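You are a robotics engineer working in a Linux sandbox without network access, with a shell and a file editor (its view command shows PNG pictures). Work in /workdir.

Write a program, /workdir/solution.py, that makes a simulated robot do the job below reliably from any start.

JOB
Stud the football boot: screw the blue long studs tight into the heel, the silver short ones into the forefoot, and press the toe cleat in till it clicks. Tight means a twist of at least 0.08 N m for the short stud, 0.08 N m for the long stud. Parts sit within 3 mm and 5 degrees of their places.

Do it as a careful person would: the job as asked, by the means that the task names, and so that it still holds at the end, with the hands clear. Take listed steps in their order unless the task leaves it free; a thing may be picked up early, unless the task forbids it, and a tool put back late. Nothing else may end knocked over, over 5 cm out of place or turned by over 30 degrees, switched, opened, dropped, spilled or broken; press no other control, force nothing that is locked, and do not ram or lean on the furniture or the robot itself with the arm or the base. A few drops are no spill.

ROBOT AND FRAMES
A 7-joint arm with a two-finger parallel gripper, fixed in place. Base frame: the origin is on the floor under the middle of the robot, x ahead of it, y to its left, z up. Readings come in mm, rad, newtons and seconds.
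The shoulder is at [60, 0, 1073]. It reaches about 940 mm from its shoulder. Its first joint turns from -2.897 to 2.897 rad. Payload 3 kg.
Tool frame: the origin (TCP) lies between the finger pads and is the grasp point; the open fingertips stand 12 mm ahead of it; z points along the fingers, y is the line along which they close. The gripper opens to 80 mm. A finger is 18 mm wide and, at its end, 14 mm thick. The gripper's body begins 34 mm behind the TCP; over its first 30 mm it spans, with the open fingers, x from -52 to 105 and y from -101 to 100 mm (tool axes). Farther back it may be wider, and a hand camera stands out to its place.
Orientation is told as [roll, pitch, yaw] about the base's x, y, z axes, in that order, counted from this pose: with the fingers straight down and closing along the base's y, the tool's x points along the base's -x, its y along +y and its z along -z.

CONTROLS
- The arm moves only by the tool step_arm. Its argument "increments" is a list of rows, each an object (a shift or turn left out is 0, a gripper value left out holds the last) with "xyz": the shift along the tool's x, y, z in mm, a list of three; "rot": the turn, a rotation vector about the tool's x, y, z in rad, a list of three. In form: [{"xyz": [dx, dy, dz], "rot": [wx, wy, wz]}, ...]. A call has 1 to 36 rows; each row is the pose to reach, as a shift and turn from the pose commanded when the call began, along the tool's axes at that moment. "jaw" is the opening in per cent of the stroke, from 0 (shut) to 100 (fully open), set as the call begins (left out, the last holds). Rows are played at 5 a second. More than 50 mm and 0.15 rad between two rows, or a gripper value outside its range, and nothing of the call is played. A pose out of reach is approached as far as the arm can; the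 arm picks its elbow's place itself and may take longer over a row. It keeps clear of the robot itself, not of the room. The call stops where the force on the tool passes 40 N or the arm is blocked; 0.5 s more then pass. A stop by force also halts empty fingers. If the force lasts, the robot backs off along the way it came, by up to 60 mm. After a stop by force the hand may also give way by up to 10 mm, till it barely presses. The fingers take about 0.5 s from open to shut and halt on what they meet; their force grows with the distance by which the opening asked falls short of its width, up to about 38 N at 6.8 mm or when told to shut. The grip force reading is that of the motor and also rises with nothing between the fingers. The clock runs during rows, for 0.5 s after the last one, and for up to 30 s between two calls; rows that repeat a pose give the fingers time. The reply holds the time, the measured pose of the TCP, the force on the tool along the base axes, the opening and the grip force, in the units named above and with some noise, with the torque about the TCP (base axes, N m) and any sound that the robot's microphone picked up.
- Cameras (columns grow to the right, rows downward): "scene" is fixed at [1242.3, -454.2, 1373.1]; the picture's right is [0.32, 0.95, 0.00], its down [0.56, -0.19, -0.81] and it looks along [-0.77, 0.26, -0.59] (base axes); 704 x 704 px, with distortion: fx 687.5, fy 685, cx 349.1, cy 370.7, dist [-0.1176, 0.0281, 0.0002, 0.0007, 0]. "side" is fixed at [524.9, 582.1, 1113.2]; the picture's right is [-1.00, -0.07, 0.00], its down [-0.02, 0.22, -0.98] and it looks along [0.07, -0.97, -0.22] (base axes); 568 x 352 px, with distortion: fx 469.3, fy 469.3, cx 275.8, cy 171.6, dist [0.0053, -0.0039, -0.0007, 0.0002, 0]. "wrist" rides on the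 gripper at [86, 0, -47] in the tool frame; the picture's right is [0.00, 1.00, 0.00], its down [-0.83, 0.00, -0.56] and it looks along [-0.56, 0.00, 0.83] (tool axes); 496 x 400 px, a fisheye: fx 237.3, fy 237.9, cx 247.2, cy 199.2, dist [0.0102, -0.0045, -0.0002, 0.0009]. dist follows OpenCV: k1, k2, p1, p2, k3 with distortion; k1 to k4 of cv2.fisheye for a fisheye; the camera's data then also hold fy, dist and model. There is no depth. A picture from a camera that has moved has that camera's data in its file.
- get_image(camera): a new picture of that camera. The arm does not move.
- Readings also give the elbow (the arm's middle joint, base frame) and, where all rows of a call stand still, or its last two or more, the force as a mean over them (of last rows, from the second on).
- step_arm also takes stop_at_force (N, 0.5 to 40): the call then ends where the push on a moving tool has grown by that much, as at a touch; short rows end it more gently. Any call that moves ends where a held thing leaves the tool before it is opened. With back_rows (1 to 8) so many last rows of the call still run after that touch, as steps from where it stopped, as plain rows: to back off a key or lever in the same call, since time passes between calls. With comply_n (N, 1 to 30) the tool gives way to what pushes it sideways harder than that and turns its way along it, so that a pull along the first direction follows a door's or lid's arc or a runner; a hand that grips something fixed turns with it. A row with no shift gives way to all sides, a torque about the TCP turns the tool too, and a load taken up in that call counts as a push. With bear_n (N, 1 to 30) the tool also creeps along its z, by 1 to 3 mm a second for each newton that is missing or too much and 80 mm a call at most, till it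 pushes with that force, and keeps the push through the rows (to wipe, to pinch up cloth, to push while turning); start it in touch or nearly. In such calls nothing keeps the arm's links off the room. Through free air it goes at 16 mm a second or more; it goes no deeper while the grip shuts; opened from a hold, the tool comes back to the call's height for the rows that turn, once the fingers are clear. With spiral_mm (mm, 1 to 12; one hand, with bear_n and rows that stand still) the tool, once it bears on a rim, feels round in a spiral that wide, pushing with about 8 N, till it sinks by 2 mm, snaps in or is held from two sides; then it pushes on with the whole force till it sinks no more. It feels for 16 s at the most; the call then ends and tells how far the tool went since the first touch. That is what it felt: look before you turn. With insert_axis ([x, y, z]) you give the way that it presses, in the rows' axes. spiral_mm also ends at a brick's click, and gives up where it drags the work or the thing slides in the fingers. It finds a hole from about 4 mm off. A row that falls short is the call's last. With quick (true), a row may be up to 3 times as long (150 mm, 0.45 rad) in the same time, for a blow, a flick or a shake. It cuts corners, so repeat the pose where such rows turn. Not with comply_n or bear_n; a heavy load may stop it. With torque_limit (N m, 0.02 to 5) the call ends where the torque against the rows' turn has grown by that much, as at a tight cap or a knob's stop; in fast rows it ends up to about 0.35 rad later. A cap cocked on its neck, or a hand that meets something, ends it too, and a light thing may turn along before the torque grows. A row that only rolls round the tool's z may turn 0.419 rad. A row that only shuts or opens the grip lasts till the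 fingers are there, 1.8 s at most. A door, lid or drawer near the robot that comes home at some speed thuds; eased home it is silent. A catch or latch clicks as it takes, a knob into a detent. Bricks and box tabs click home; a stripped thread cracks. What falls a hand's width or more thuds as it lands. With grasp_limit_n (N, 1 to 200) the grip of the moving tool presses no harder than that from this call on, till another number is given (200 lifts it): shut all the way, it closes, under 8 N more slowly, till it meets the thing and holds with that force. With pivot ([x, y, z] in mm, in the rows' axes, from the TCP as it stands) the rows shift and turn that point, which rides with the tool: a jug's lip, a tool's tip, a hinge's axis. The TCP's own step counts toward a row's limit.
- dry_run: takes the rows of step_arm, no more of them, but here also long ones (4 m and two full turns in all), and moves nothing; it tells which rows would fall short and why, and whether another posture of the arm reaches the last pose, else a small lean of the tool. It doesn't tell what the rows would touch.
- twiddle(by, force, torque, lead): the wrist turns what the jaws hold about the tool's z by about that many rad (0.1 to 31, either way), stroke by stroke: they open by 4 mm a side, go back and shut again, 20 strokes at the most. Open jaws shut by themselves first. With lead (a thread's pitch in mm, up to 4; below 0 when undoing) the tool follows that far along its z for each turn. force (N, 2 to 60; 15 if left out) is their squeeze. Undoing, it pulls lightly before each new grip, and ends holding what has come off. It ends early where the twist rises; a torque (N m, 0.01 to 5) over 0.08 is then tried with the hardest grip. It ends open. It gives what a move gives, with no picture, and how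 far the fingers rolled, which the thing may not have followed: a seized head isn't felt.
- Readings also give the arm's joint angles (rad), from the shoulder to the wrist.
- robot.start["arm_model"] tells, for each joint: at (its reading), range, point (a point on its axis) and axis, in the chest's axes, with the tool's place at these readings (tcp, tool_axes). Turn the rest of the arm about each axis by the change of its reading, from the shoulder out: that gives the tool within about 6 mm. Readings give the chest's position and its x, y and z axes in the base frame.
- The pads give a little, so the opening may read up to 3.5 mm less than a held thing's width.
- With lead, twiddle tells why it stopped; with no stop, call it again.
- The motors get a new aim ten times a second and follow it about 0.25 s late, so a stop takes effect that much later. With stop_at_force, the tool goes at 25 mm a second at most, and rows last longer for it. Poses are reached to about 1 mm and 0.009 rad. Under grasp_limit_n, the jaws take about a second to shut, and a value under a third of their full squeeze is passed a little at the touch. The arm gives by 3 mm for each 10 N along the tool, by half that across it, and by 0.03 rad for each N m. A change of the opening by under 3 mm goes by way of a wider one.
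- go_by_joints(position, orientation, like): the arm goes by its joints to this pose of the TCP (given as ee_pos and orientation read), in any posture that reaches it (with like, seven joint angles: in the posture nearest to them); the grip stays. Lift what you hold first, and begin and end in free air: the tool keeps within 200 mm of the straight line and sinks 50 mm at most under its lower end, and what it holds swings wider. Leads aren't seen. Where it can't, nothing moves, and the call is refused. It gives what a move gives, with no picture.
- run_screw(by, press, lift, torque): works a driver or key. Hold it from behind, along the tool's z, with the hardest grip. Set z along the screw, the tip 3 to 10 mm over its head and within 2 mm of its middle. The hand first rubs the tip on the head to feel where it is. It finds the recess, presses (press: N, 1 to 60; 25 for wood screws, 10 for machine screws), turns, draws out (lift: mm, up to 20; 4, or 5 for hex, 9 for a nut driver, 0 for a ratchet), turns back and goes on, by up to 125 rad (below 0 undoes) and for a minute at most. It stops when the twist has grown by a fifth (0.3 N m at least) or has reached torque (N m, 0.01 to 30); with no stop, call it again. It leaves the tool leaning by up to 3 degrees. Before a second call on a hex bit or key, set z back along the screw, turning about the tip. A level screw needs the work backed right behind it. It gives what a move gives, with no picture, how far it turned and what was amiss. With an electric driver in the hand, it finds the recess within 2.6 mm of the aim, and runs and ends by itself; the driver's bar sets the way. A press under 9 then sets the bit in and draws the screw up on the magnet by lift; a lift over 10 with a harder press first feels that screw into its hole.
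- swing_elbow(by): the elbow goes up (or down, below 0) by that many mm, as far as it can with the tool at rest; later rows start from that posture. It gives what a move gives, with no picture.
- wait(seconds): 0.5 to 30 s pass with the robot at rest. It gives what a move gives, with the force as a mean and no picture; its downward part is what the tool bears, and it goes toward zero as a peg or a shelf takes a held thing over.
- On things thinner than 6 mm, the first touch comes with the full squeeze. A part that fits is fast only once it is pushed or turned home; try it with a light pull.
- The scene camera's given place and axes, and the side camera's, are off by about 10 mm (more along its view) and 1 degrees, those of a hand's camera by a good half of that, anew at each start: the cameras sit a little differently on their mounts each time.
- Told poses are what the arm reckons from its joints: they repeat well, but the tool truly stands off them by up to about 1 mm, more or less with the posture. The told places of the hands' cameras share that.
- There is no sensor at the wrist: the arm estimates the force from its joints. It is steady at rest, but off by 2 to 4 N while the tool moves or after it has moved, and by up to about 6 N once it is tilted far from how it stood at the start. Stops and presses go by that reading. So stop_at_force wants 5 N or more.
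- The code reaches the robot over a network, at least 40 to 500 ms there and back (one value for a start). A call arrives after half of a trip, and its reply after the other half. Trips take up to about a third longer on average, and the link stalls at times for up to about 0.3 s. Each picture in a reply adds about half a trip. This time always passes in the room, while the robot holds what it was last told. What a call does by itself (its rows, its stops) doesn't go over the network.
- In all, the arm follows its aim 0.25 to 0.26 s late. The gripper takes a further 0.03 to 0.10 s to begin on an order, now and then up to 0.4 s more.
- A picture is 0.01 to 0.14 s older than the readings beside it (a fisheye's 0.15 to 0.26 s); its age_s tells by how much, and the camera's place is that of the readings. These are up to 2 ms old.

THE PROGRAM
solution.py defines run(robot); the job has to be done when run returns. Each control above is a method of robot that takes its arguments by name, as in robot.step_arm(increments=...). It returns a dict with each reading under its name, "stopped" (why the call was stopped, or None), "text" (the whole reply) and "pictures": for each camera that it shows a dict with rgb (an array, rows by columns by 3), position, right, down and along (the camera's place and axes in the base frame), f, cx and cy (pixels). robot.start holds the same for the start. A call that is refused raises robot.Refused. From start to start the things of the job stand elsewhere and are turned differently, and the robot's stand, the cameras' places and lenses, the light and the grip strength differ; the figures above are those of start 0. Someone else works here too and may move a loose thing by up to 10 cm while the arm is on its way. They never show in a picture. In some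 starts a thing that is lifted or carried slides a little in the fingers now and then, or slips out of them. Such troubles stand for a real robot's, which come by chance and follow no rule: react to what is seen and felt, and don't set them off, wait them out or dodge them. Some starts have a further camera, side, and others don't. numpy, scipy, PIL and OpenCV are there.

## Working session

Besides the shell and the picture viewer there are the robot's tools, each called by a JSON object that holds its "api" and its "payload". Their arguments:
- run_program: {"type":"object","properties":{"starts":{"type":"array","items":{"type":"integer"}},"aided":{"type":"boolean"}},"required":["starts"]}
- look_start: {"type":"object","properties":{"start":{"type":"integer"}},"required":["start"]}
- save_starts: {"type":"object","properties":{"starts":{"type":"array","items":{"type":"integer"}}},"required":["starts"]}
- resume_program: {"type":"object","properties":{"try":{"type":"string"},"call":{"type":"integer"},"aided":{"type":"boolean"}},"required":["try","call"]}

Start 0 reads:
clock: 0.0
ee_pos: [295.4, -380.7, 1043.3]
orientation: [0.0, 0.0, -0.002]
contact_force: [0.0, 0.0, 0.0]
wrist_torque: [0.0, 0.0, 0.0]
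gripper_width: 79.9
gripper_force: 0.1
joint angles: [-0.986, -0.267, -0.03, 2.438, -0.009, 0.97, -1.009]
elbow: [56.2, 2.1, 1400.0]
chest position: [-0.1, -0.0, 1073.0]
chest axes: [[1.0, -0.0002, 0.0], [0.0002, 1.0, 0.0], [0.0, 0.0, 1.0]]
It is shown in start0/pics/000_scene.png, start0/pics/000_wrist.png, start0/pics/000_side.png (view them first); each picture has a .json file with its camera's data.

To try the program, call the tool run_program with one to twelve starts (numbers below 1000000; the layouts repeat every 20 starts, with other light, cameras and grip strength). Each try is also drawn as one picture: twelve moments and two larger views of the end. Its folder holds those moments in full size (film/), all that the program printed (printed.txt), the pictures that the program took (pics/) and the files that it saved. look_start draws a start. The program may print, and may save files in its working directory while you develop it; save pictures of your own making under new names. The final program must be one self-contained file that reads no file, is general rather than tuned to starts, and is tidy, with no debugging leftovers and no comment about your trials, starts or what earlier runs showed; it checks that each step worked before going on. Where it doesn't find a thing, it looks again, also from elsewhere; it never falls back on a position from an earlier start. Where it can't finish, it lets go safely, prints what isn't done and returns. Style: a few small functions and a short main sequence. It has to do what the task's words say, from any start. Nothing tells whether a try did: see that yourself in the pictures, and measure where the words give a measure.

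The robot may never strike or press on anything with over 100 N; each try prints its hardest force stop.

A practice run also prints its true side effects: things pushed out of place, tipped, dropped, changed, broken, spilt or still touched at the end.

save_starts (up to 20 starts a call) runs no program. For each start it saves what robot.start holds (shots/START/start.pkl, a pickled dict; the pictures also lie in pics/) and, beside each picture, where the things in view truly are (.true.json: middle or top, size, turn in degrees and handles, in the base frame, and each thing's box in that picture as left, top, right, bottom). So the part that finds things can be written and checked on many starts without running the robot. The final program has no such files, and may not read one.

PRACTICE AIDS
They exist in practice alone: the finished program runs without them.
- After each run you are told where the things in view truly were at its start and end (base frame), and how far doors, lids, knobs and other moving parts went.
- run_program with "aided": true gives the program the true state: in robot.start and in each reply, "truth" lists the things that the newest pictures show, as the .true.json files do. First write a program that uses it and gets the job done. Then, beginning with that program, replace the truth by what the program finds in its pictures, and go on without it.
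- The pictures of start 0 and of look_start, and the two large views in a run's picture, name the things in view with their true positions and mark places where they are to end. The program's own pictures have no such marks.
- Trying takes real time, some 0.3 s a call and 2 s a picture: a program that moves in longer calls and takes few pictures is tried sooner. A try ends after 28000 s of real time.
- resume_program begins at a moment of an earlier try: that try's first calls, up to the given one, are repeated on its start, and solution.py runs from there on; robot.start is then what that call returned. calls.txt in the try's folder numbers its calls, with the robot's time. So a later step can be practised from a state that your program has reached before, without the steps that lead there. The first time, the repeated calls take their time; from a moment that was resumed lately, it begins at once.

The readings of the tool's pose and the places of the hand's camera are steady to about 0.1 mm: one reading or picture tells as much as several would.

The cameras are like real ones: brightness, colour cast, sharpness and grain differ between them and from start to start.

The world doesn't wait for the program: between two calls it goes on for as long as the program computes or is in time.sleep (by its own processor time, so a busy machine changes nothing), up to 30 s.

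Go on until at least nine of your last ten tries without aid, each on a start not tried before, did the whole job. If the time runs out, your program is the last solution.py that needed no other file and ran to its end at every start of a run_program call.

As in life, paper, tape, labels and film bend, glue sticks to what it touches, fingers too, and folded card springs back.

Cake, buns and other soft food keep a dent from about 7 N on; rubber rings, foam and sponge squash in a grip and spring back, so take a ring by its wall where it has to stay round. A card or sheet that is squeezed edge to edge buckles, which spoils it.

```bash
cd /workdir; ls -laR . | head -50; cat start0/pics/*.json; nproc; free -g; python3 -c "import cv2, numpy, scipy; print(cv2.__version__, numpy.__version__, scipy.__version__)"
```

```text
.:
total 16
drwxr-xr-x  4 agent agent 4096 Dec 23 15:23 .
drwxr-xr-x 22 root  root  4096 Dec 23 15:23 ..
drwxr-xr-x  2 agent agent 4096 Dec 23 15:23 pics
drwxr-xr-x  3 agent agent 4096 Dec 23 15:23 start0

./pics:
total 8
drwxr-xr-x 2 agent agent 4096 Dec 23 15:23 .
drwxr-xr-x 4 agent agent 4096 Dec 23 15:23 ..

./start0:
total 12
drwxr-xr-x 3 agent agent 4096 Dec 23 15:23 .
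drwxr-xr-x 4 agent agent 4096 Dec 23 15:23 ..
drwxr-xr-x 2 agent agent 4096 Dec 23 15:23 pics

./start0/pics:
total 1068
drwxr-xr-x 2 agent agent   4096 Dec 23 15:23 .
drwxr-xr-x 3 agent agent   4096 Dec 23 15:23 ..
-rw-r--r-- 1 agent agent    274 Jan  1  1970 000_scene.json
-rw-r--r-- 1 agent agent 544130 Jan  1  1970 000_scene.png
-rw-r--r-- 1 agent agent    275 Jan  1  1970 000_side.json
-rw-r--r-- 1 agent agent 268675 Jan  1  1970 000_side.png
-rw-r--r-- 1 agent agent    272 Jan  1  1970 000_wrist.json
-rw-r--r-- 1 agent agent 256514 Jan  1  1970 000_wrist.png
{"position": [1242.3, -454.2, 1373.1], "right": [0.3164, 0.9486, 0.0], "down": [0.5568, -0.1857, -0.8096], "along": [-0.768, 0.2562, -0.5869], "f": 687.5, "cx": 349.1, "cy": 370.7, "fy": 685.0, "dist": [-0.1176, 0.0281, 0.0002, 0.0007, 0], "model": "radial", "age_s": 0.033}{"position": [524.9, 582.1, 1113.2], "right": [-0.9976, -0.0686, 0.0], "down": [-0.0151, 0.2197, -0.9755], "along": [0.067, -0.9732, -0.2202], "f": 469.3, "cx": 275.8, "cy": 171.6, "fy": 469.3, "dist": [0.0053, -0.0039, -0.0007, 0.0002, 0], "model": "radial", "age_s": 0.043}{"position": [208.6, -380.7, 1089.2], "right": [0.0018, 1.0, -0.0008], "down": [0.8274, -0.001, 0.5617], "along": [0.5617, -0.0017, -0.8274], "f": 237.3, "cx": 247.2, "cy": 199.2, "fy": 237.9, "dist": [0.0102, -0.0045, -0.0002, 0.0009], "model": "fisheye", "age_s": 0.232}2
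               total        used        free      shared  buff/cache   available
Mem:               3           0           3           0           0           3
Swap:              0           0           0
4.12.0 2.3.5 1.16.1
```

View /workdir/start0/pics/000_scene.png

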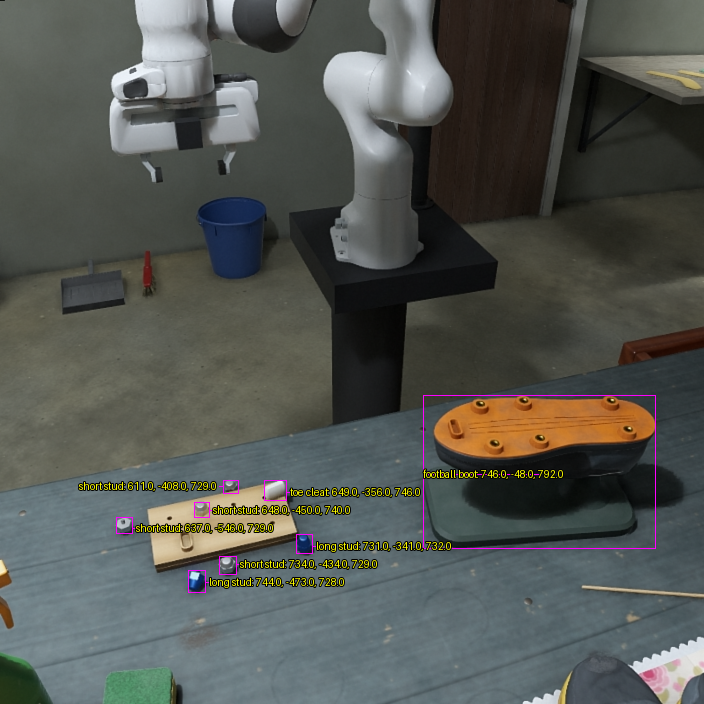

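View /workdir/start0/pics/000_wrist.png

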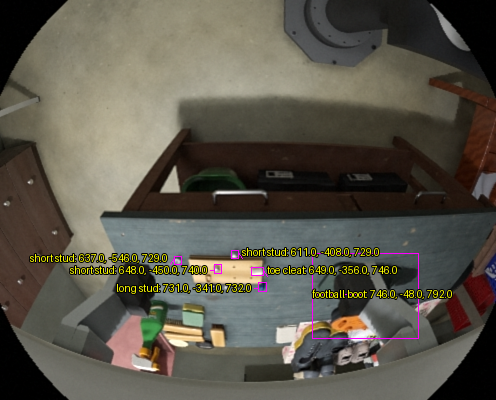

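View /workdir/start0/pics/000_side.png

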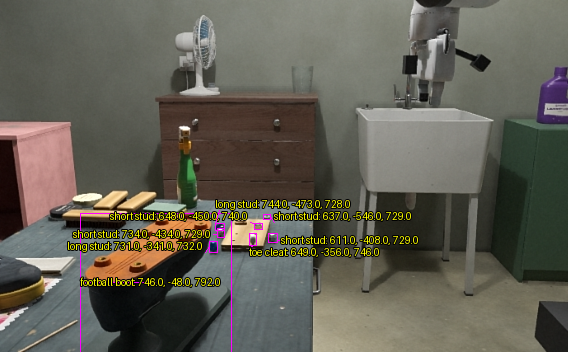

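{"api": "save_starts", "payload": {"starts": [0,1,2,3,4,5,6,7,8,9,10,11,12,13,14,15,16,17,18,19]}}

```text
shots/0: start.pkl, pics/000_scene.true.json, pics/000_wrist.true.json, pics/000_side.true.json
shots/1: start.pkl, pics/000_scene.true.json, pics/000_wrist.true.json, pics/000_side.true.json
shots/2: start.pkl, pics/000_scene.true.json, pics/000_wrist.true.json, pics/000_side.true.json
shots/3: start.pkl, pics/000_scene.true.json, pics/000_wrist.true.json, pics/000_side.true.json
shots/4: start.pkl, pics/000_scene.true.json, pics/000_wrist.true.json, pics/000_side.true.json
shots/5: start.pkl, pics/000_scene.true.json, pics/000_wrist.true.json, pics/000_side.true.json
shots/6: start.pkl, pics/000_scene.true.json, pics/000_wrist.true.json, pics/000_side.true.json
shots/7: start.pkl, pics/000_scene.true.json, pics/000_wrist.true.json, pics/000_side.true.json
shots/8: start.pkl, pics/000_scene.true.json, pics/000_wrist.true.json, pics/000_side.true.json
shots/9: start.pkl, pics/000_scene.true.json, pics/000_wrist.true.json, pics/000_side.true.json
shots/10: start.pkl, pics/000_scene.true.json, pics/000_wrist.true.json, pics/000_side.true.json
shots/11: start.pkl, pics/000_scene.true.json, pics/000_wrist.true.json, pics/000_side.true.json
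shots/12: start.pkl, pics/000_scene.true.json, pics/000_wrist.true.json, pics/000_side.true.json
shots/13: start.pkl, pics/000_scene.true.json, pics/000_wrist.true.json, pics/000_side.true.json
shots/14: start.pkl, pics/000_scene.true.json, pics/000_wrist.true.json, pics/000_side.true.json
shots/15: start.pkl, pics/000_scene.true.json, pics/000_wrist.true.json, pics/000_side.true.json
shots/16: start.pkl, pics/000_scene.true.json, pics/000_wrist.true.json, pics/000_side.true.json
shots/17: start.pkl, pics/000_scene.true.json, pics/000_wrist.true.json, pics/000_side.true.json
shots/18: start.pkl, pics/000_scene.true.json, pics/000_wrist.true.json, pics/000_side.true.json
shots/19: start.pkl, pics/000_scene.true.json, pics/000_wrist.true.json, pics/000_side.true.json
```

```bash
cd /workdir; ls -R shots/0 shots/1; cat shots/0/pics/000_scene.true.json; echo; python3 -c "
import pickle
s=pickle.load(open('shots/0/start.pkl','rb'))
for k,v in s.items():
    if k=='pictures':
        for c,p in v.items(): print(c,{a:(b if a!='rgb' else b.shape) for a,b in p.items()})
    else: print(k,v)
"
```

```text
shots/0:
pics
start.pkl

shots/0/pics:
000_scene.json
000_scene.png
000_scene.true.json
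000_side.json
000_side.png
000_side.true.json
000_wrist.json
000_wrist.png
000_wrist.true.json

shots/1:
pics
start.pkl

shots/1/pics:
000_scene.json
000_scene.png
000_scene.true.json
000_side.json
000_side.png
000_side.true.json
000_wrist.json
000_wrist.png
000_wrist.true.json
{"time_s": 0.0, "things": [{"name": "football boot", "centre": [746.0, -48.0, 792.0], "size": [269.0, 130.0, 145.0], "yaw": -103.0, "tilt": 0, "foot_top_z": [720.0, 865.0], "box": [423, 395, 655, 548]}, {"name": "short stud", "centre": [734.0, -434.0, 729.0], "size": [16.0, 19.0, 18.0], "yaw": 177.0, "tilt": 0, "foot_top_z": [720.0, 738.0], "box": [219, 556, 236, 574]}, {"name": "short stud", "centre": [611.0, -408.0, 729.0], "size": [16.0, 19.0, 18.0], "yaw": 46.0, "tilt": 0, "foot_top_z": [720.0, 738.0], "box": [223, 480, 238, 493]}, {"name": "short stud", "centre": [648.0, -450.0, 740.0], "size": [16.0, 19.0, 18.0], "yaw": -90.0, "tilt": 0, "foot_top_z": [730.0, 749.0], "box": [194, 502, 209, 517]}, {"name": "short stud", "centre": [637.0, -546.0, 729.0], "size": [16.0, 19.0, 18.0], "yaw": 72.0, "tilt": 180, "foot_top_z": [720.0, 738.0], "box": [116, 517, 132, 533]}, {"name": "long stud", "centre": [731.0, -341.0, 732.0], "size": [16.0, 19.0, 24.0], "yaw": -158.0, "tilt": 0, "foot_top_z": [720.0, 743.0], "box": [296, 534, 312, 553]}, {"name": "long stud", "centre": [744.0, -473.0, 728.0], "size": [16.0, 19.0, 24.0], "yaw": -110.0, "tilt": 107, "foot_top_z": [713.0, 743.0], "box": [188, 570, 205, 592]}, {"name": "toe cleat", "centre": [649.0, -356.0, 746.0], "size": [12.0, 28.0, 20.0], "yaw": 14.0, "tilt": 0, "foot_top_z": [736.0, 756.0], "box": [264, 480, 286, 500]}]}
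stopped None
text clock: 0.0
ee_pos: [295.4, -380.7, 1043.3]
orientation: [0.0, 0.0, -0.002]
contact_force: [0.0, 0.0, 0.0]
wrist_torque: [0.0, 0.0, 0.0]
gripper_width: 79.9
gripper_force: 0.1
joint angles: [-0.986, -0.267, -0.03, 2.438, -0.009, 0.97, -1.009]
elbow: [56.2, 2.1, 1400.0]
chest position: [-0.1, -0.0, 1073.0]
chest axes: [[1.0, -0.0002, 0.0], [0.0002, 1.0, 0.0], [0.0, 0.0, 1.0]]
clock 0.0
ee_pos [295.4, -380.7, 1043.3]
orientation [0.0, 0.0, -0.002]
contact_force [0.0, 0.0, 0.0]
wrist_torque [0.0, 0.0, 0.0]
gripper_width 79.9
gripper_force 0.1
joint angles [-0.986, -0.267, -0.03, 2.438, -0.009, 0.97, -1.009]
elbow [56.2, 2.1, 1400.0]
chest position [-0.1, -0.0, 1073.0]
chest axes [[1.0, -0.0002, 0.0], [0.0002, 1.0, 0.0], [0.0, 0.0, 1.0]]
scene {'position': array([1242.3, -454.2, 1373.1]), 'right': array([0.3164, 0.9486, 0.    ]), 'down': array([ 0.5568, -0.1857, -0.8096]), 'along': array([-0.768 ,  0.2562, -0.5869]), 'f': 687.5, 'cx': 349.1, 'cy': 370.7, 'fy': 685.0, 'dist': array([-0.1176,  0.0281,  0.0002,  0.0007,  0.    ]), 'model': 'radial', 'age_s': 0.033, 'rgb': (704, 704, 3)}
wrist {'position': array([ 208.6, -380.7, 1089.2]), 'right': array([ 1.8e-03,  1.0e+00, -8.0e-04]), 'down': array([ 0.8274, -0.001 ,  0.5617]), 'along': array([ 0.5617, -0.0017, -0.8274]), 'f': 237.3, 'cx': 247.2, 'cy': 199.2, 'fy': 237.9, 'dist': array([ 0.0102, -0.0045, -0.0002,  0.0009]), 'model': 'fisheye', 'age_s': 0.232, 'rgb': (400, 496, 3)}
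side {'position': array([ 524.9,  582.1, 1113.2]), 'right': array([-0.9976, -0.0686,  0.    ]), 'down': array([-0.0151,  0.2197, -0.9755]), 'along': array([ 0.067 , -0.9732, -0.2202]), 'f': 469.3, 'cx': 275.8, 'cy': 171.6, 'fy': 469.3, 'dist': array([ 0.0053, -0.0039, -0.0007,  0.0002,  0.    ]), 'model': 'radial', 'age_s': 0.043, 'rgb': (352, 568, 3)}
arm_model {'at': [-0.98524, -0.26669, -0.03037, 2.43875, -0.00925, 0.96988, -1.00845], 'range': [[-2.86234, 2.86234], [-1.72788, 1.72788], [-2.86234, 2.86234], [0.10472, 3.03687], [-2.86234, 2.86234], [-0.57596, 3.12414], [-3.64774, 2.07694]], 'point': [[60.0, 0.0, 0.0], [60.0, 0.0, 0.0], [14.0, 69.4, 304.8], [55.8, 1.7, 326.6], [248.7, -306.2, 177.4], [248.7, -306.2, 177.4], [295.6, -380.6, 70.3]], 'axis': [[0.0, 0.0, 1.0], [0.8334, 0.5526, 0.0], [-0.1457, 0.2197, 0.9646], [0.8492, 0.528, 0.008], [0.4393, -0.6979, -0.5657], [0.8464, 0.5325, 0.0003], [0.0001, 0.0005, -1.0]], 'slides': [False, False, False, False, False, False, False], 'tcp': [295.6, -380.6, -29.7], 'tool_axes': [[-1.0, 0.0008, -0.0001], [0.0009, 1.0, 0.0005], [0.0001, 0.0005, -1.0]]}
```

```bash
cd /workdir; python3 -c "
import json,pickle
for i in range(20):
    s=pickle.load(open(f'shots/{i}/start.pkl','rb'))
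    print(i, s['ee_pos'], s['orientation'], list(s['pictures']), s['chest position'], [(p['rgb'].shape, round(p['f'])) for p in s['pictures'].values()], s['pictures']['scene']['position'])
    t=json.load(open(f'shots/{i}/pics/000_scene.true.json'))
    for x in t['things']: print('    ',x['name'],x['centre'],x['size'],x['yaw'],x['tilt'],x['foot_top_z'], {k:v for k,v in x.items() if k not in ('name','centre','size','yaw','tilt','foot_top_z','box')} or '')
"
```

```text
0 [295.4, -380.7, 1043.3] [0.0, 0.0, -0.002] ['scene', 'wrist', 'side'] [-0.1, -0.0, 1073.0] [((704, 704, 3), 688), ((400, 496, 3), 237), ((352, 568, 3), 469)] [1242.3 -454.2 1373.1]
     football boot [746.0, -48.0, 792.0] [269.0, 130.0, 145.0] -103.0 0 [720.0, 865.0] 
     short stud [734.0, -434.0, 729.0] [16.0, 19.0, 18.0] 177.0 0 [720.0, 738.0] 
     short stud [611.0, -408.0, 729.0] [16.0, 19.0, 18.0] 46.0 0 [720.0, 738.0] 
     short stud [648.0, -450.0, 740.0] [16.0, 19.0, 18.0] -90.0 0 [730.0, 749.0] 
     short stud [637.0, -546.0, 729.0] [16.0, 19.0, 18.0] 72.0 180 [720.0, 738.0] 
     long stud [731.0, -341.0, 732.0] [16.0, 19.0, 24.0] -158.0 0 [720.0, 743.0] 
     long stud [744.0, -473.0, 728.0] [16.0, 19.0, 24.0] -110.0 107 [713.0, 743.0] 
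     toe cleat [649.0, -356.0, 746.0] [12.0, 28.0, 20.0] 14.0 0 [736.0, 756.0] 
1 [388.2, 318.0, 1146.0] [0.0, 0.0, 0.0] ['scene', 'wrist', 'side'] [0.1, -0.0, 1072.8] [((704, 704, 3), 771), ((400, 496, 3), 237), ((352, 568, 3), 394)] [ 828.5  661.4 1507.5]
     football boot [414.0, 445.0, 792.0] [269.0, 130.0, 145.0] 71.0 0 [720.0, 865.0] 
     short stud [553.0, 292.0, 729.0] [16.0, 19.0, 18.0] 55.0 0 [720.0, 738.0] 
     short stud [494.0, 237.0, 729.0] [16.0, 19.0, 18.0] 45.0 0 [720.0, 738.0] 
     short stud [703.0, 209.0, 729.0] [16.0, 19.0, 18.0] -125.0 180 [720.0, 738.0] 
     short stud [590.0, 137.0, 729.0] [16.0, 19.0, 18.0] 29.0 0 [720.0, 738.0] 
     long stud [617.0, 102.0, 732.0] [16.0, 19.0, 24.0] -95.0 0 [720.0, 743.0] 
     long stud [668.0, 118.0, 728.0] [16.0, 19.0, 24.0] 62.0 107 [713.0, 743.0] 
     toe cleat [662.0, 230.0, 730.0] [12.0, 28.0, 20.0] -43.0 0 [720.0, 740.0] 
2 [67.9, -424.0, 1147.9] [0.0, 0.0, 0.0] ['scene', 'wrist', 'side'] [0.1, 0.1, 1072.8] [((704, 704, 3), 789), ((400, 496, 3), 237), ((352, 568, 3), 399)] [ 749.3 -101.8 1393.5]
     football boot [433.0, -441.0, 792.0] [269.0, 130.0, 145.0] -41.0 0 [720.0, 865.0] 
     short stud [297.0, -551.0, 729.0] [16.0, 19.0, 18.0] 13.0 0 [720.0, 738.0] 
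     short stud [156.0, -693.0, 729.0] [16.0, 19.0, 18.0] -73.0 0 [720.0, 738.0] 
     short stud [98.0, -622.0, 729.0] [16.0, 19.0, 18.0] -106.0 0 [720.0, 738.0] 
     short stud [206.0, -688.0, 729.0] [16.0, 19.0, 18.0] -106.0 0 [720.0, 738.0] 
     long stud [263.0, -574.0, 742.0] [16.0, 19.0, 24.0] -135.0 0 [730.0, 754.0] 
     long stud [198.0, -509.0, 728.0] [16.0, 19.0, 24.0] 82.0 107 [713.0, 743.0] 
     toe cleat [183.0, -602.0, 746.0] [12.0, 28.0, 20.0] -81.0 0 [736.0, 756.0] 
3 [-62.7, 481.1, 1126.1] [0.0, 0.0, 0.002] ['scene', 'wrist', 'side'] [-0.0, 0.0, 1073.0] [((704, 704, 3), 735), ((400, 496, 3), 237), ((352, 568, 3), 405)] [ 138.5 1056.3 1525.4]
     football boot [80.0, 654.0, 792.0] [269.0, 130.0, 145.0] 102.0 0 [720.0, 865.0] 
     short stud [229.0, 681.0, 729.0] [16.0, 19.0, 18.0] 89.0 0 [720.0, 738.0] 
     short stud [352.0, 559.0, 729.0] [16.0, 19.0, 18.0] -49.0 0 [720.0, 738.0] 
     short stud [264.0, 682.0, 729.0] [16.0, 19.0, 18.0] 23.0 0 [720.0, 738.0] 
     short stud [374.0, 677.0, 729.0] [16.0, 19.0, 18.0] 47.0 0 [720.0, 738.0] 
     long stud [277.0, 560.0, 732.0] [16.0, 19.0, 24.0] 101.0 0 [720.0, 743.0] 
     long stud [443.0, 556.0, 728.0] [16.0, 19.0, 24.0] 43.0 107 [713.0, 743.0] 
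     toe cleat [333.0, 676.0, 730.0] [12.0, 28.0, 20.0] 61.0 0 [720.0, 740.0] 
4 [343.5, -342.3, 1109.2] [0.0, 0.0, 0.0] ['scene', 'wrist', 'side'] [0.0, 0.0, 1072.9] [((704, 704, 3), 820), ((400, 496, 3), 237), ((352, 568, 3), 377)] [ 552.7 -181.9 1737.7]
     football boot [553.0, -14.0, 792.0] [269.0, 130.0, 145.0] -136.0 0 [720.0, 865.0] 
     short stud [458.0, -462.0, 729.0] [16.0, 19.0, 18.0] 1.0 0 [720.0, 738.0] 
     short stud [583.0, -283.0, 729.0] [16.0, 19.0, 18.0] 0.0 0 [720.0, 738.0] 
     short stud [460.0, -315.0, 729.0] [16.0, 19.0, 18.0] -96.0 0 [720.0, 738.0] 
     short stud [445.0, -377.0, 729.0] [16.0, 19.0, 18.0] -24.0 122 [714.0, 744.0] 
     long stud [449.0, -434.0, 728.0] [16.0, 19.0, 24.0] 92.0 107 [713.0, 743.0] 
     long stud [592.0, -381.0, 728.0] [16.0, 19.0, 24.0] -136.0 107 [713.0, 743.0] 
     toe cleat [507.0, -280.0, 730.0] [12.0, 28.0, 20.0] -32.0 0 [720.0, 740.0] 
     stud block [520.0, -380.0, 731.0] [170.0, 90.0, 23.0] -90.0 0 [720.0, 743.0] 
5 [100.6, 390.0, 1047.6] [0.0, 0.0, 0.0] ['scene', 'wrist', 'side'] [-0.0, 0.2, 1073.0] [((704, 704, 3), 870), ((400, 496, 3), 237), ((352, 568, 3), 404)] [ 691.2  976.7 1400.8]
     football boot [280.0, 630.0, 794.0] [269.0, 130.0, 145.0] -96.0 1 [720.0, 868.0] 
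     short stud [479.0, 322.0, 729.0] [16.0, 19.0, 18.0] -177.0 0 [720.0, 738.0] 
     short stud [335.0, 334.0, 729.0] [16.0, 19.0, 18.0] -82.0 0 [720.0, 738.0] 
     short stud [307.0, 360.0, 729.0] [16.0, 19.0, 18.0] 117.0 0 [720.0, 738.0] 
     short stud [407.0, 441.0, 729.0] [16.0, 19.0, 18.0] -3.0 122 [714.0, 744.0] 
     long stud [361.0, 464.0, 732.0] [16.0, 19.0, 24.0] 170.0 0 [720.0, 743.0] 
     long stud [399.0, 247.0, 732.0] [16.0, 19.0, 24.0] 87.0 0 [720.0, 743.0] 
     toe cleat [434.0, 382.0, 746.0] [12.0, 28.0, 20.0] 28.0 0 [736.0, 756.0] 
     stud block [389.0, 365.0, 731.0] [170.0, 90.0, 23.0] -40.0 0 [720.0, 743.0] 
6 [362.2, 163.6, 1135.3] [0.0, 0.0, 0.002] ['scene', 'wrist', 'side'] [0.1, 0.1, 1073.0] [((704, 704, 3), 776), ((400, 496, 3), 237), ((352, 568, 3), 423)] [ 309.9  494.3 1806.2]
     football boot [26.0, 728.0, 792.0] [269.0, 130.0, 145.0] 38.0 0 [720.0, 865.0] 
     short stud [280.0, 658.0, 729.0] [16.0, 19.0, 18.0] 110.0 0 [720.0, 738.0] 
     short stud [394.0, 607.0, 729.0] [16.0, 19.0, 18.0] -8.0 0 [720.0, 738.0] 
     short stud [400.0, 648.0, 740.0] [16.0, 19.0, 18.0] 0.0 0 [730.0, 749.0] 
     short stud [477.0, 675.0, 729.0] [16.0, 19.0, 18.0] 72.0 0 [720.0, 738.0] 
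     long stud [304.0, 601.0, 728.0] [16.0, 19.0, 24.0] -97.0 90 [720.0, 736.0] 
     long stud [475.0, 616.0, 732.0] [16.0, 19.0, 24.0] 177.0 0 [720.0, 743.0] 
     toe cleat [425.0, 692.0, 747.0] [12.0, 28.0, 20.0] 0.0 0 [737.0, 757.0] 
7 [505.3, -141.1, 1141.7] [0.002, -0.002, -0.002] ['scene', 'wrist', 'side'] [-0.0, 0.1, 1073.0] [((704, 704, 3), 870), ((400, 496, 3), 237), ((352, 568, 3), 478)] [ 611.8  615.6 1372.6]
     football boot [715.0, 93.0, 792.0] [269.0, 130.0, 145.0] -116.0 0 [720.0, 865.0] 
     short stud [627.0, -385.0, 729.0] [16.0, 19.0, 18.0] 93.0 0 [720.0, 738.0] 
     short stud [728.0, -266.0, 729.0] [16.0, 19.0, 18.0] 144.0 0 [720.0, 738.0] 
     short stud [613.0, -228.0, 729.0] [16.0, 19.0, 18.0] 131.0 0 [720.0, 738.0] 
     short stud [740.0, -187.0, 729.0] [16.0, 19.0, 18.0] 48.0 180 [720.0, 738.0] 
     long stud [758.0, -212.0, 728.0] [16.0, 19.0, 24.0] -111.0 107 [713.0, 743.0] 
     long stud [692.0, -260.0, 742.0] [16.0, 19.0, 24.0] -90.0 0 [730.0, 754.0] 
     toe cleat [611.0, -177.0, 730.0] [12.0, 28.0, 20.0] 133.0 0 [720.0, 740.0] 
8 [357.6, 327.5, 1075.2] [0.0, 0.002, 0.0] ['scene', 'wrist', 'side'] [-0.0, 0.2, 1073.1] [((704, 704, 3), 751), ((400, 496, 3), 237), ((352, 568, 3), 478)] [ 775.6  740.5 1605.2]
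     football boot [467.0, 572.0, 792.0] [269.0, 130.0, 145.0] 125.0 0 [720.0, 865.0] 
     short stud [668.0, 182.0, 729.0] [16.0, 19.0, 18.0] 142.0 122 [717.0, 741.0] 
     short stud [639.0, 218.0, 729.0] [16.0, 19.0, 18.0] -3.0 0 [720.0, 738.0] 
     short stud [640.0, 390.0, 729.0] [16.0, 19.0, 18.0] 8.0 0 [720.0, 738.0] 
     short stud [623.0, 347.0, 729.0] [16.0, 19.0, 18.0] -161.0 122 [714.0, 744.0] 
     long stud [673.0, 332.0, 742.0] [16.0, 19.0, 24.0] -48.0 0 [730.0, 754.0] 
     long stud [606.0, 270.0, 728.0] [16.0, 19.0, 24.0] 14.0 107 [717.0, 740.0] 
     toe cleat [773.0, 243.0, 746.0] [12.0, 28.0, 20.0] -5.0 0 [736.0, 756.0] 
9 [-141.2, 367.1, 1064.0] [0.0, 0.0, 0.0] ['scene', 'wrist', 'side'] [-0.1, 0.1, 1073.0] [((704, 704, 3), 827), ((400, 496, 3), 237), ((352, 568, 3), 478)] [ 412.9 1271.5 1444.3]
     football boot [35.0, 710.0, 792.0] [269.0, 130.0, 145.0] 129.0 0 [720.0, 865.0] 
     short stud [276.0, 727.0, 729.0] [16.0, 19.0, 18.0] -24.0 0 [720.0, 738.0] 
     short stud [496.0, 651.0, 728.0] [16.0, 19.0, 18.0] 32.0 90 [716.0, 740.0] 
     short stud [408.0, 645.0, 740.0] [16.0, 19.0, 18.0] 0.0 0 [730.0, 749.0] 
     short stud [261.0, 643.0, 729.0] [16.0, 19.0, 18.0] 47.0 122 [714.0, 744.0] 
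     long stud [353.0, 734.0, 732.0] [16.0, 19.0, 24.0] 77.0 0 [720.0, 743.0] 
     long stud [394.0, 597.0, 728.0] [16.0, 19.0, 24.0] 34.0 107 [713.0, 743.0] 
     toe cleat [460.0, 728.0, 730.0] [12.0, 28.0, 20.0] -175.0 0 [720.0, 740.0] 
10 [379.4, 386.0, 1085.4] [0.0, 0.0, 0.0] ['scene', 'wrist', 'side'] [0.1, -0.1, 1072.9] [((704, 704, 3), 710), ((400, 496, 3), 237), ((352, 568, 3), 478)] [ 559.3 -288.4 1470.8]
     football boot [501.0, 426.0, 792.0] [269.0, 130.0, 145.0] -138.0 0 [720.0, 865.0] 
     short stud [685.0, 269.0, 729.0] [16.0, 19.0, 18.0] 143.0 0 [720.0, 738.0] 
     short stud [642.0, 204.0, 740.0] [16.0, 19.0, 18.0] -45.0 0 [730.0, 749.0] 
     short stud [645.0, 317.0, 729.0] [16.0, 19.0, 18.0] -155.0 0 [720.0, 738.0] 
     short stud [699.0, 147.0, 740.0] [16.0, 19.0, 18.0] -45.0 0 [730.0, 749.0] 
     long stud [577.0, 263.0, 728.0] [16.0, 19.0, 24.0] -19.0 90 [720.0, 736.0] 
     long stud [654.0, 134.0, 732.0] [16.0, 19.0, 24.0] -31.0 0 [720.0, 743.0] 
     toe cleat [704.0, 96.0, 730.0] [12.0, 28.0, 20.0] 85.0 0 [720.0, 740.0] 
11 [-99.9, 474.9, 1107.1] [0.0, 0.0, 0.0] ['scene', 'wrist', 'side'] [0.0, -0.1, 1073.0] [((704, 704, 3), 700), ((400, 496, 3), 237), ((352, 568, 3), 392)] [ 662.   646.8 1530.2]
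     football boot [150.0, 678.0, 794.0] [269.0, 130.0, 145.0] 74.0 1 [720.0, 868.0] 
     short stud [216.0, 454.0, 729.0] [16.0, 19.0, 18.0] -90.0 0 [720.0, 738.0] 
     short stud [413.0, 406.0, 729.0] [16.0, 19.0, 18.0] -32.0 0 [720.0, 738.0] 
     short stud [327.0, 329.0, 729.0] [16.0, 19.0, 18.0] -98.0 0 [720.0, 738.0] 
     short stud [285.0, 521.0, 729.0] [16.0, 19.0, 18.0] 37.0 0 [720.0, 738.0] 
     long stud [228.0, 416.0, 732.0] [16.0, 19.0, 24.0] -38.0 0 [720.0, 743.0] 
     long stud [263.0, 392.0, 732.0] [16.0, 19.0, 24.0] 17.0 0 [720.0, 743.0] 
     toe cleat [298.0, 480.0, 746.0] [12.0, 28.0, 20.0] -77.0 0 [736.0, 756.0] 
12 [395.9, 107.2, 1082.9] [0.0, 0.0, 0.0] ['scene', 'wrist', 'side'] [0.1, 0.0, 1073.1] [((704, 704, 3), 752), ((400, 496, 3), 237), ((352, 568, 3), 478)] [1057.7  570.3 1550.4]
     football boot [572.0, 524.0, 792.0] [269.0, 130.0, 145.0] 105.0 0 [720.0, 865.0] 
     short stud [857.0, 239.0, 729.0] [16.0, 19.0, 18.0] -90.0 122 [717.0, 741.0] 
     short stud [786.0, 315.0, 729.0] [16.0, 19.0, 18.0] -140.0 0 [720.0, 738.0] 
     short stud [657.0, 336.0, 729.0] [16.0, 19.0, 18.0] -16.0 0 [720.0, 738.0] 
     short stud [806.0, 195.0, 729.0] [16.0, 19.0, 18.0] -87.0 0 [720.0, 738.0] 
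     long stud [709.0, 228.0, 732.0] [16.0, 19.0, 24.0] -101.0 0 [720.0, 743.0] 
     long stud [666.0, 270.0, 732.0] [16.0, 19.0, 24.0] -158.0 0 [720.0, 743.0] 
     toe cleat [728.0, 307.0, 746.0] [12.0, 28.0, 20.0] -133.0 0 [736.0, 756.0] 
13 [418.7, 160.4, 1071.2] [0.0, 0.0, 0.0] ['scene', 'wrist', 'side'] [-0.0, 0.0, 1073.0] [((704, 704, 3), 739), ((400, 496, 3), 237), ((352, 568, 3), 386)] [1044.2  479.6 1457.4]
     football boot [457.0, 419.0, 792.0] [269.0, 130.0, 145.0] 9.0 0 [720.0, 865.0] 
     short stud [589.0, 129.0, 729.0] [16.0, 19.0, 18.0] 156.0 0 [720.0, 738.0] 
     short stud [655.0, 254.0, 729.0] [16.0, 19.0, 18.0] -141.0 122 [717.0, 741.0] 
     short stud [532.0, 208.0, 729.0] [16.0, 19.0, 18.0] 32.0 0 [720.0, 738.0] 
     short stud [660.0, 67.0, 729.0] [16.0, 19.0, 18.0] -76.0 0 [720.0, 738.0] 
     long stud [581.0, 267.0, 728.0] [16.0, 19.0, 24.0] -44.0 107 [717.0, 740.0] 
     long stud [680.0, 214.0, 732.0] [16.0, 19.0, 24.0] 32.0 0 [720.0, 743.0] 
     toe cleat [747.0, 180.0, 730.0] [12.0, 28.0, 20.0] -81.0 180 [720.0, 740.0] 
     stud block [636.0, 170.0, 731.0] [170.0, 90.0, 23.0] -45.0 0 [720.0, 743.0] 
14 [223.6, 420.7, 1127.4] [0.0, 0.0, 0.002] ['scene', 'wrist', 'side'] [0.1, 0.0, 1072.8] [((704, 704, 3), 689), ((400, 496, 3), 237), ((352, 568, 3), 471)] [ 882.2 -116.6 1605.1]
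     football boot [602.0, 486.0, 792.0] [269.0, 130.0, 145.0] -151.0 0 [720.0, 865.0] 
     short stud [738.0, 219.0, 729.0] [16.0, 19.0, 18.0] -90.0 0 [720.0, 738.0] 
     short stud [899.0, 237.0, 728.0] [16.0, 19.0, 18.0] 168.0 90 [720.0, 736.0] 
     short stud [682.0, 252.0, 729.0] [16.0, 19.0, 18.0] 29.0 0 [720.0, 738.0] 
     short stud [673.0, 351.0, 729.0] [16.0, 19.0, 18.0] 149.0 0 [720.0, 738.0] 
     long stud [727.0, 379.0, 732.0] [16.0, 19.0, 24.0] 167.0 0 [720.0, 743.0] 
     long stud [765.0, 307.0, 742.0] [16.0, 19.0, 24.0] -46.0 0 [730.0, 754.0] 
     toe cleat [767.0, 185.0, 730.0] [12.0, 28.0, 20.0] 123.0 0 [720.0, 740.0] 
15 [410.7, -6.4, 1120.6] [0.0, 0.0, 0.0] ['scene', 'wrist', 'side'] [-0.0, -0.1, 1073.0] [((704, 704, 3), 670), ((400, 496, 3), 237), ((352, 568, 3), 478)] [1173.3  316.7 1480.6]
     football boot [535.0, 393.0, 792.0] [269.0, 130.0, 145.0] 21.0 0 [720.0, 865.0] 
     short stud [719.0, 229.0, 729.0] [16.0, 19.0, 18.0] -158.0 0 [720.0, 738.0] 
     short stud [756.0, 207.0, 729.0] [16.0, 19.0, 18.0] 139.0 0 [720.0, 738.0] 
     short stud [638.0, 164.0, 729.0] [16.0, 19.0, 18.0] 104.0 0 [720.0, 738.0] 
     short stud [861.0, 107.0, 729.0] [16.0, 19.0, 18.0] -91.0 0 [720.0, 738.0] 
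     long stud [668.0, 206.0, 728.0] [16.0, 19.0, 24.0] 139.0 107 [717.0, 740.0] 
     long stud [799.0, 168.0, 732.0] [16.0, 19.0, 24.0] 138.0 0 [720.0, 743.0] 
     toe cleat [824.0, 156.0, 726.0] [12.0, 28.0, 20.0] 139.0 90 [720.0, 732.0] 
16 [55.1, 388.6, 1111.5] [0.0, 0.0, 0.0] ['scene', 'wrist', 'side'] [-0.0, 0.0, 1073.2] [((704, 704, 3), 683), ((400, 496, 3), 237), ((352, 568, 3), 435)] [ 781.4  823.9 1626.5]
     football boot [376.0, 555.0, 792.0] [269.0, 130.0, 145.0] -73.0 0 [720.0, 865.0] 
     short stud [535.0, 478.0, 729.0] [16.0, 19.0, 18.0] -56.0 0 [720.0, 738.0] 
     short stud [606.0, 403.0, 740.0] [16.0, 19.0, 18.0] -12.0 0 [730.0, 749.0] 
     short stud [645.0, 394.0, 740.0] [16.0, 19.0, 18.0] -12.0 0 [730.0, 749.0] 
     short stud [528.0, 357.0, 729.0] [16.0, 19.0, 18.0] 69.0 0 [720.0, 738.0] 
     long stud [612.0, 357.0, 732.0] [16.0, 19.0, 24.0] -92.0 0 [720.0, 743.0] 
     long stud [664.0, 483.0, 728.0] [16.0, 19.0, 24.0] 60.0 107 [717.0, 740.0] 
     toe cleat [768.0, 473.0, 726.0] [12.0, 28.0, 20.0] -171.0 90 [720.0, 732.0] 
17 [428.9, -14.1, 1098.3] [0.0, 0.0, 0.0] ['scene', 'wrist', 'side'] [-0.1, -0.1, 1072.9] [((704, 704, 3), 739), ((400, 496, 3), 237), ((352, 568, 3), 478)] [ 776.7  935.2 1503.9]
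     football boot [374.0, 641.0, 792.0] [269.0, 130.0, 145.0] 41.0 0 [720.0, 865.0] 
     short stud [496.0, 403.0, 729.0] [16.0, 19.0, 18.0] 174.0 180 [720.0, 738.0] 
     short stud [700.0, 370.0, 729.0] [16.0, 19.0, 18.0] -127.0 122 [714.0, 744.0] 
     short stud [706.0, 349.0, 729.0] [16.0, 19.0, 18.0] 132.0 180 [720.0, 738.0] 
     short stud [689.0, 239.0, 728.0] [16.0, 19.0, 18.0] 93.0 40 [713.0, 743.0] 
     long stud [612.0, 246.0, 732.0] [16.0, 19.0, 24.0] 99.0 0 [720.0, 743.0] 
     long stud [527.0, 413.0, 732.0] [16.0, 19.0, 24.0] -177.0 0 [720.0, 743.0] 
     toe cleat [594.0, 434.0, 730.0] [12.0, 28.0, 20.0] -128.0 0 [720.0, 740.0] 
18 [287.1, 480.6, 1116.3] [0.002, -0.002, 0.0] ['scene', 'wrist', 'side'] [0.1, -0.0, 1073.2] [((704, 704, 3), 733), ((400, 496, 3), 237), ((352, 568, 3), 397)] [ 553.5 -245.2 1525.5]
     football boot [460.0, 421.0, 792.0] [269.0, 130.0, 145.0] 48.0 0 [720.0, 865.0] 
     short stud [515.0, 209.0, 729.0] [16.0, 19.0, 18.0] -168.0 0 [720.0, 738.0] 
     short stud [703.0, 163.0, 729.0] [16.0, 19.0, 18.0] -57.0 0 [720.0, 738.0] 
     short stud [603.0, 282.0, 729.0] [16.0, 19.0, 18.0] 1.0 0 [720.0, 738.0] 
     short stud [594.0, 94.0, 729.0] [16.0, 19.0, 18.0] -119.0 122 [714.0, 744.0] 
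     long stud [643.0, 237.0, 732.0] [16.0, 19.0, 24.0] -120.0 0 [720.0, 743.0] 
     long stud [564.0, 155.0, 732.0] [16.0, 19.0, 24.0] -67.0 0 [720.0, 743.0] 
     toe cleat [542.0, 246.0, 746.0] [12.0, 28.0, 20.0] -131.0 0 [736.0, 756.0] 
19 [345.8, 340.0, 1098.0] [0.0, 0.002, -0.004] ['scene', 'wrist', 'side'] [-0.0, -0.0, 1073.1] [((704, 704, 3), 690), ((400, 496, 3), 237), ((352, 568, 3), 418)] [-467.6  457.5 1452.7]
     football boot [36.0, 702.0, 792.0] [269.0, 130.0, 145.0] 58.0 0 [720.0, 865.0] 
     short stud [114.0, 561.0, 729.0] [16.0, 19.0, 18.0] 23.0 0 [720.0, 738.0] 
     short stud [288.0, 466.0, 729.0] [16.0, 19.0, 18.0] -75.0 0 [720.0, 738.0] 
     short stud [216.0, 386.0, 729.0] [16.0, 19.0, 18.0] 13.0 0 [720.0, 738.0] 
     short stud [253.0, 419.0, 729.0] [16.0, 19.0, 18.0] -15.0 0 [720.0, 738.0] 
     long stud [179.0, 589.0, 728.0] [16.0, 19.0, 24.0] 94.0 107 [713.0, 743.0] 
     long stud [79.0, 506.0, 732.0] [16.0, 19.0, 24.0] -121.0 0 [720.0, 743.0] 
     toe cleat [282.0, 531.0, 730.0] [12.0, 28.0, 20.0] -69.0 180 [720.0, 740.0] Traceback (most recent call last):
  File "<string>", line 7, in <module>
    for x in t['things']: print('    ',x['name'],x['centre'],x['size'],x['yaw'],x['tilt'],x['foot_top_z'], {k:v for k,v in x.items() if k not in ('name','centre','size','yaw','tilt','foot_top_z','box')} or '')
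                                                             ~^^^^^^^^
KeyError: 'size'
```

```bash
cd /workdir; mkdir -p v; cat > mont.py <<'E'
import pickle, numpy as np, cv2, json
for k in range(5):
    ims=[]
    for i in range(4*k,4*k+4):
        s=pickle.load(open(f'shots/{i}/start.pkl','rb'))
        im=cv2.resize(s['pictures']['scene']['rgb'],(704,704))[:,:,::-1].copy()
        cv2.putText(im,str(i),(10,30),0,1,(0,255,255),2)
        ims.append(im)
    cv2.imwrite(f'v/m{k}.png',np.vstack([np.hstack(ims[:2]),np.hstack(ims[2:])]))
E
python3 mont.py
```

```text
(no output)
```

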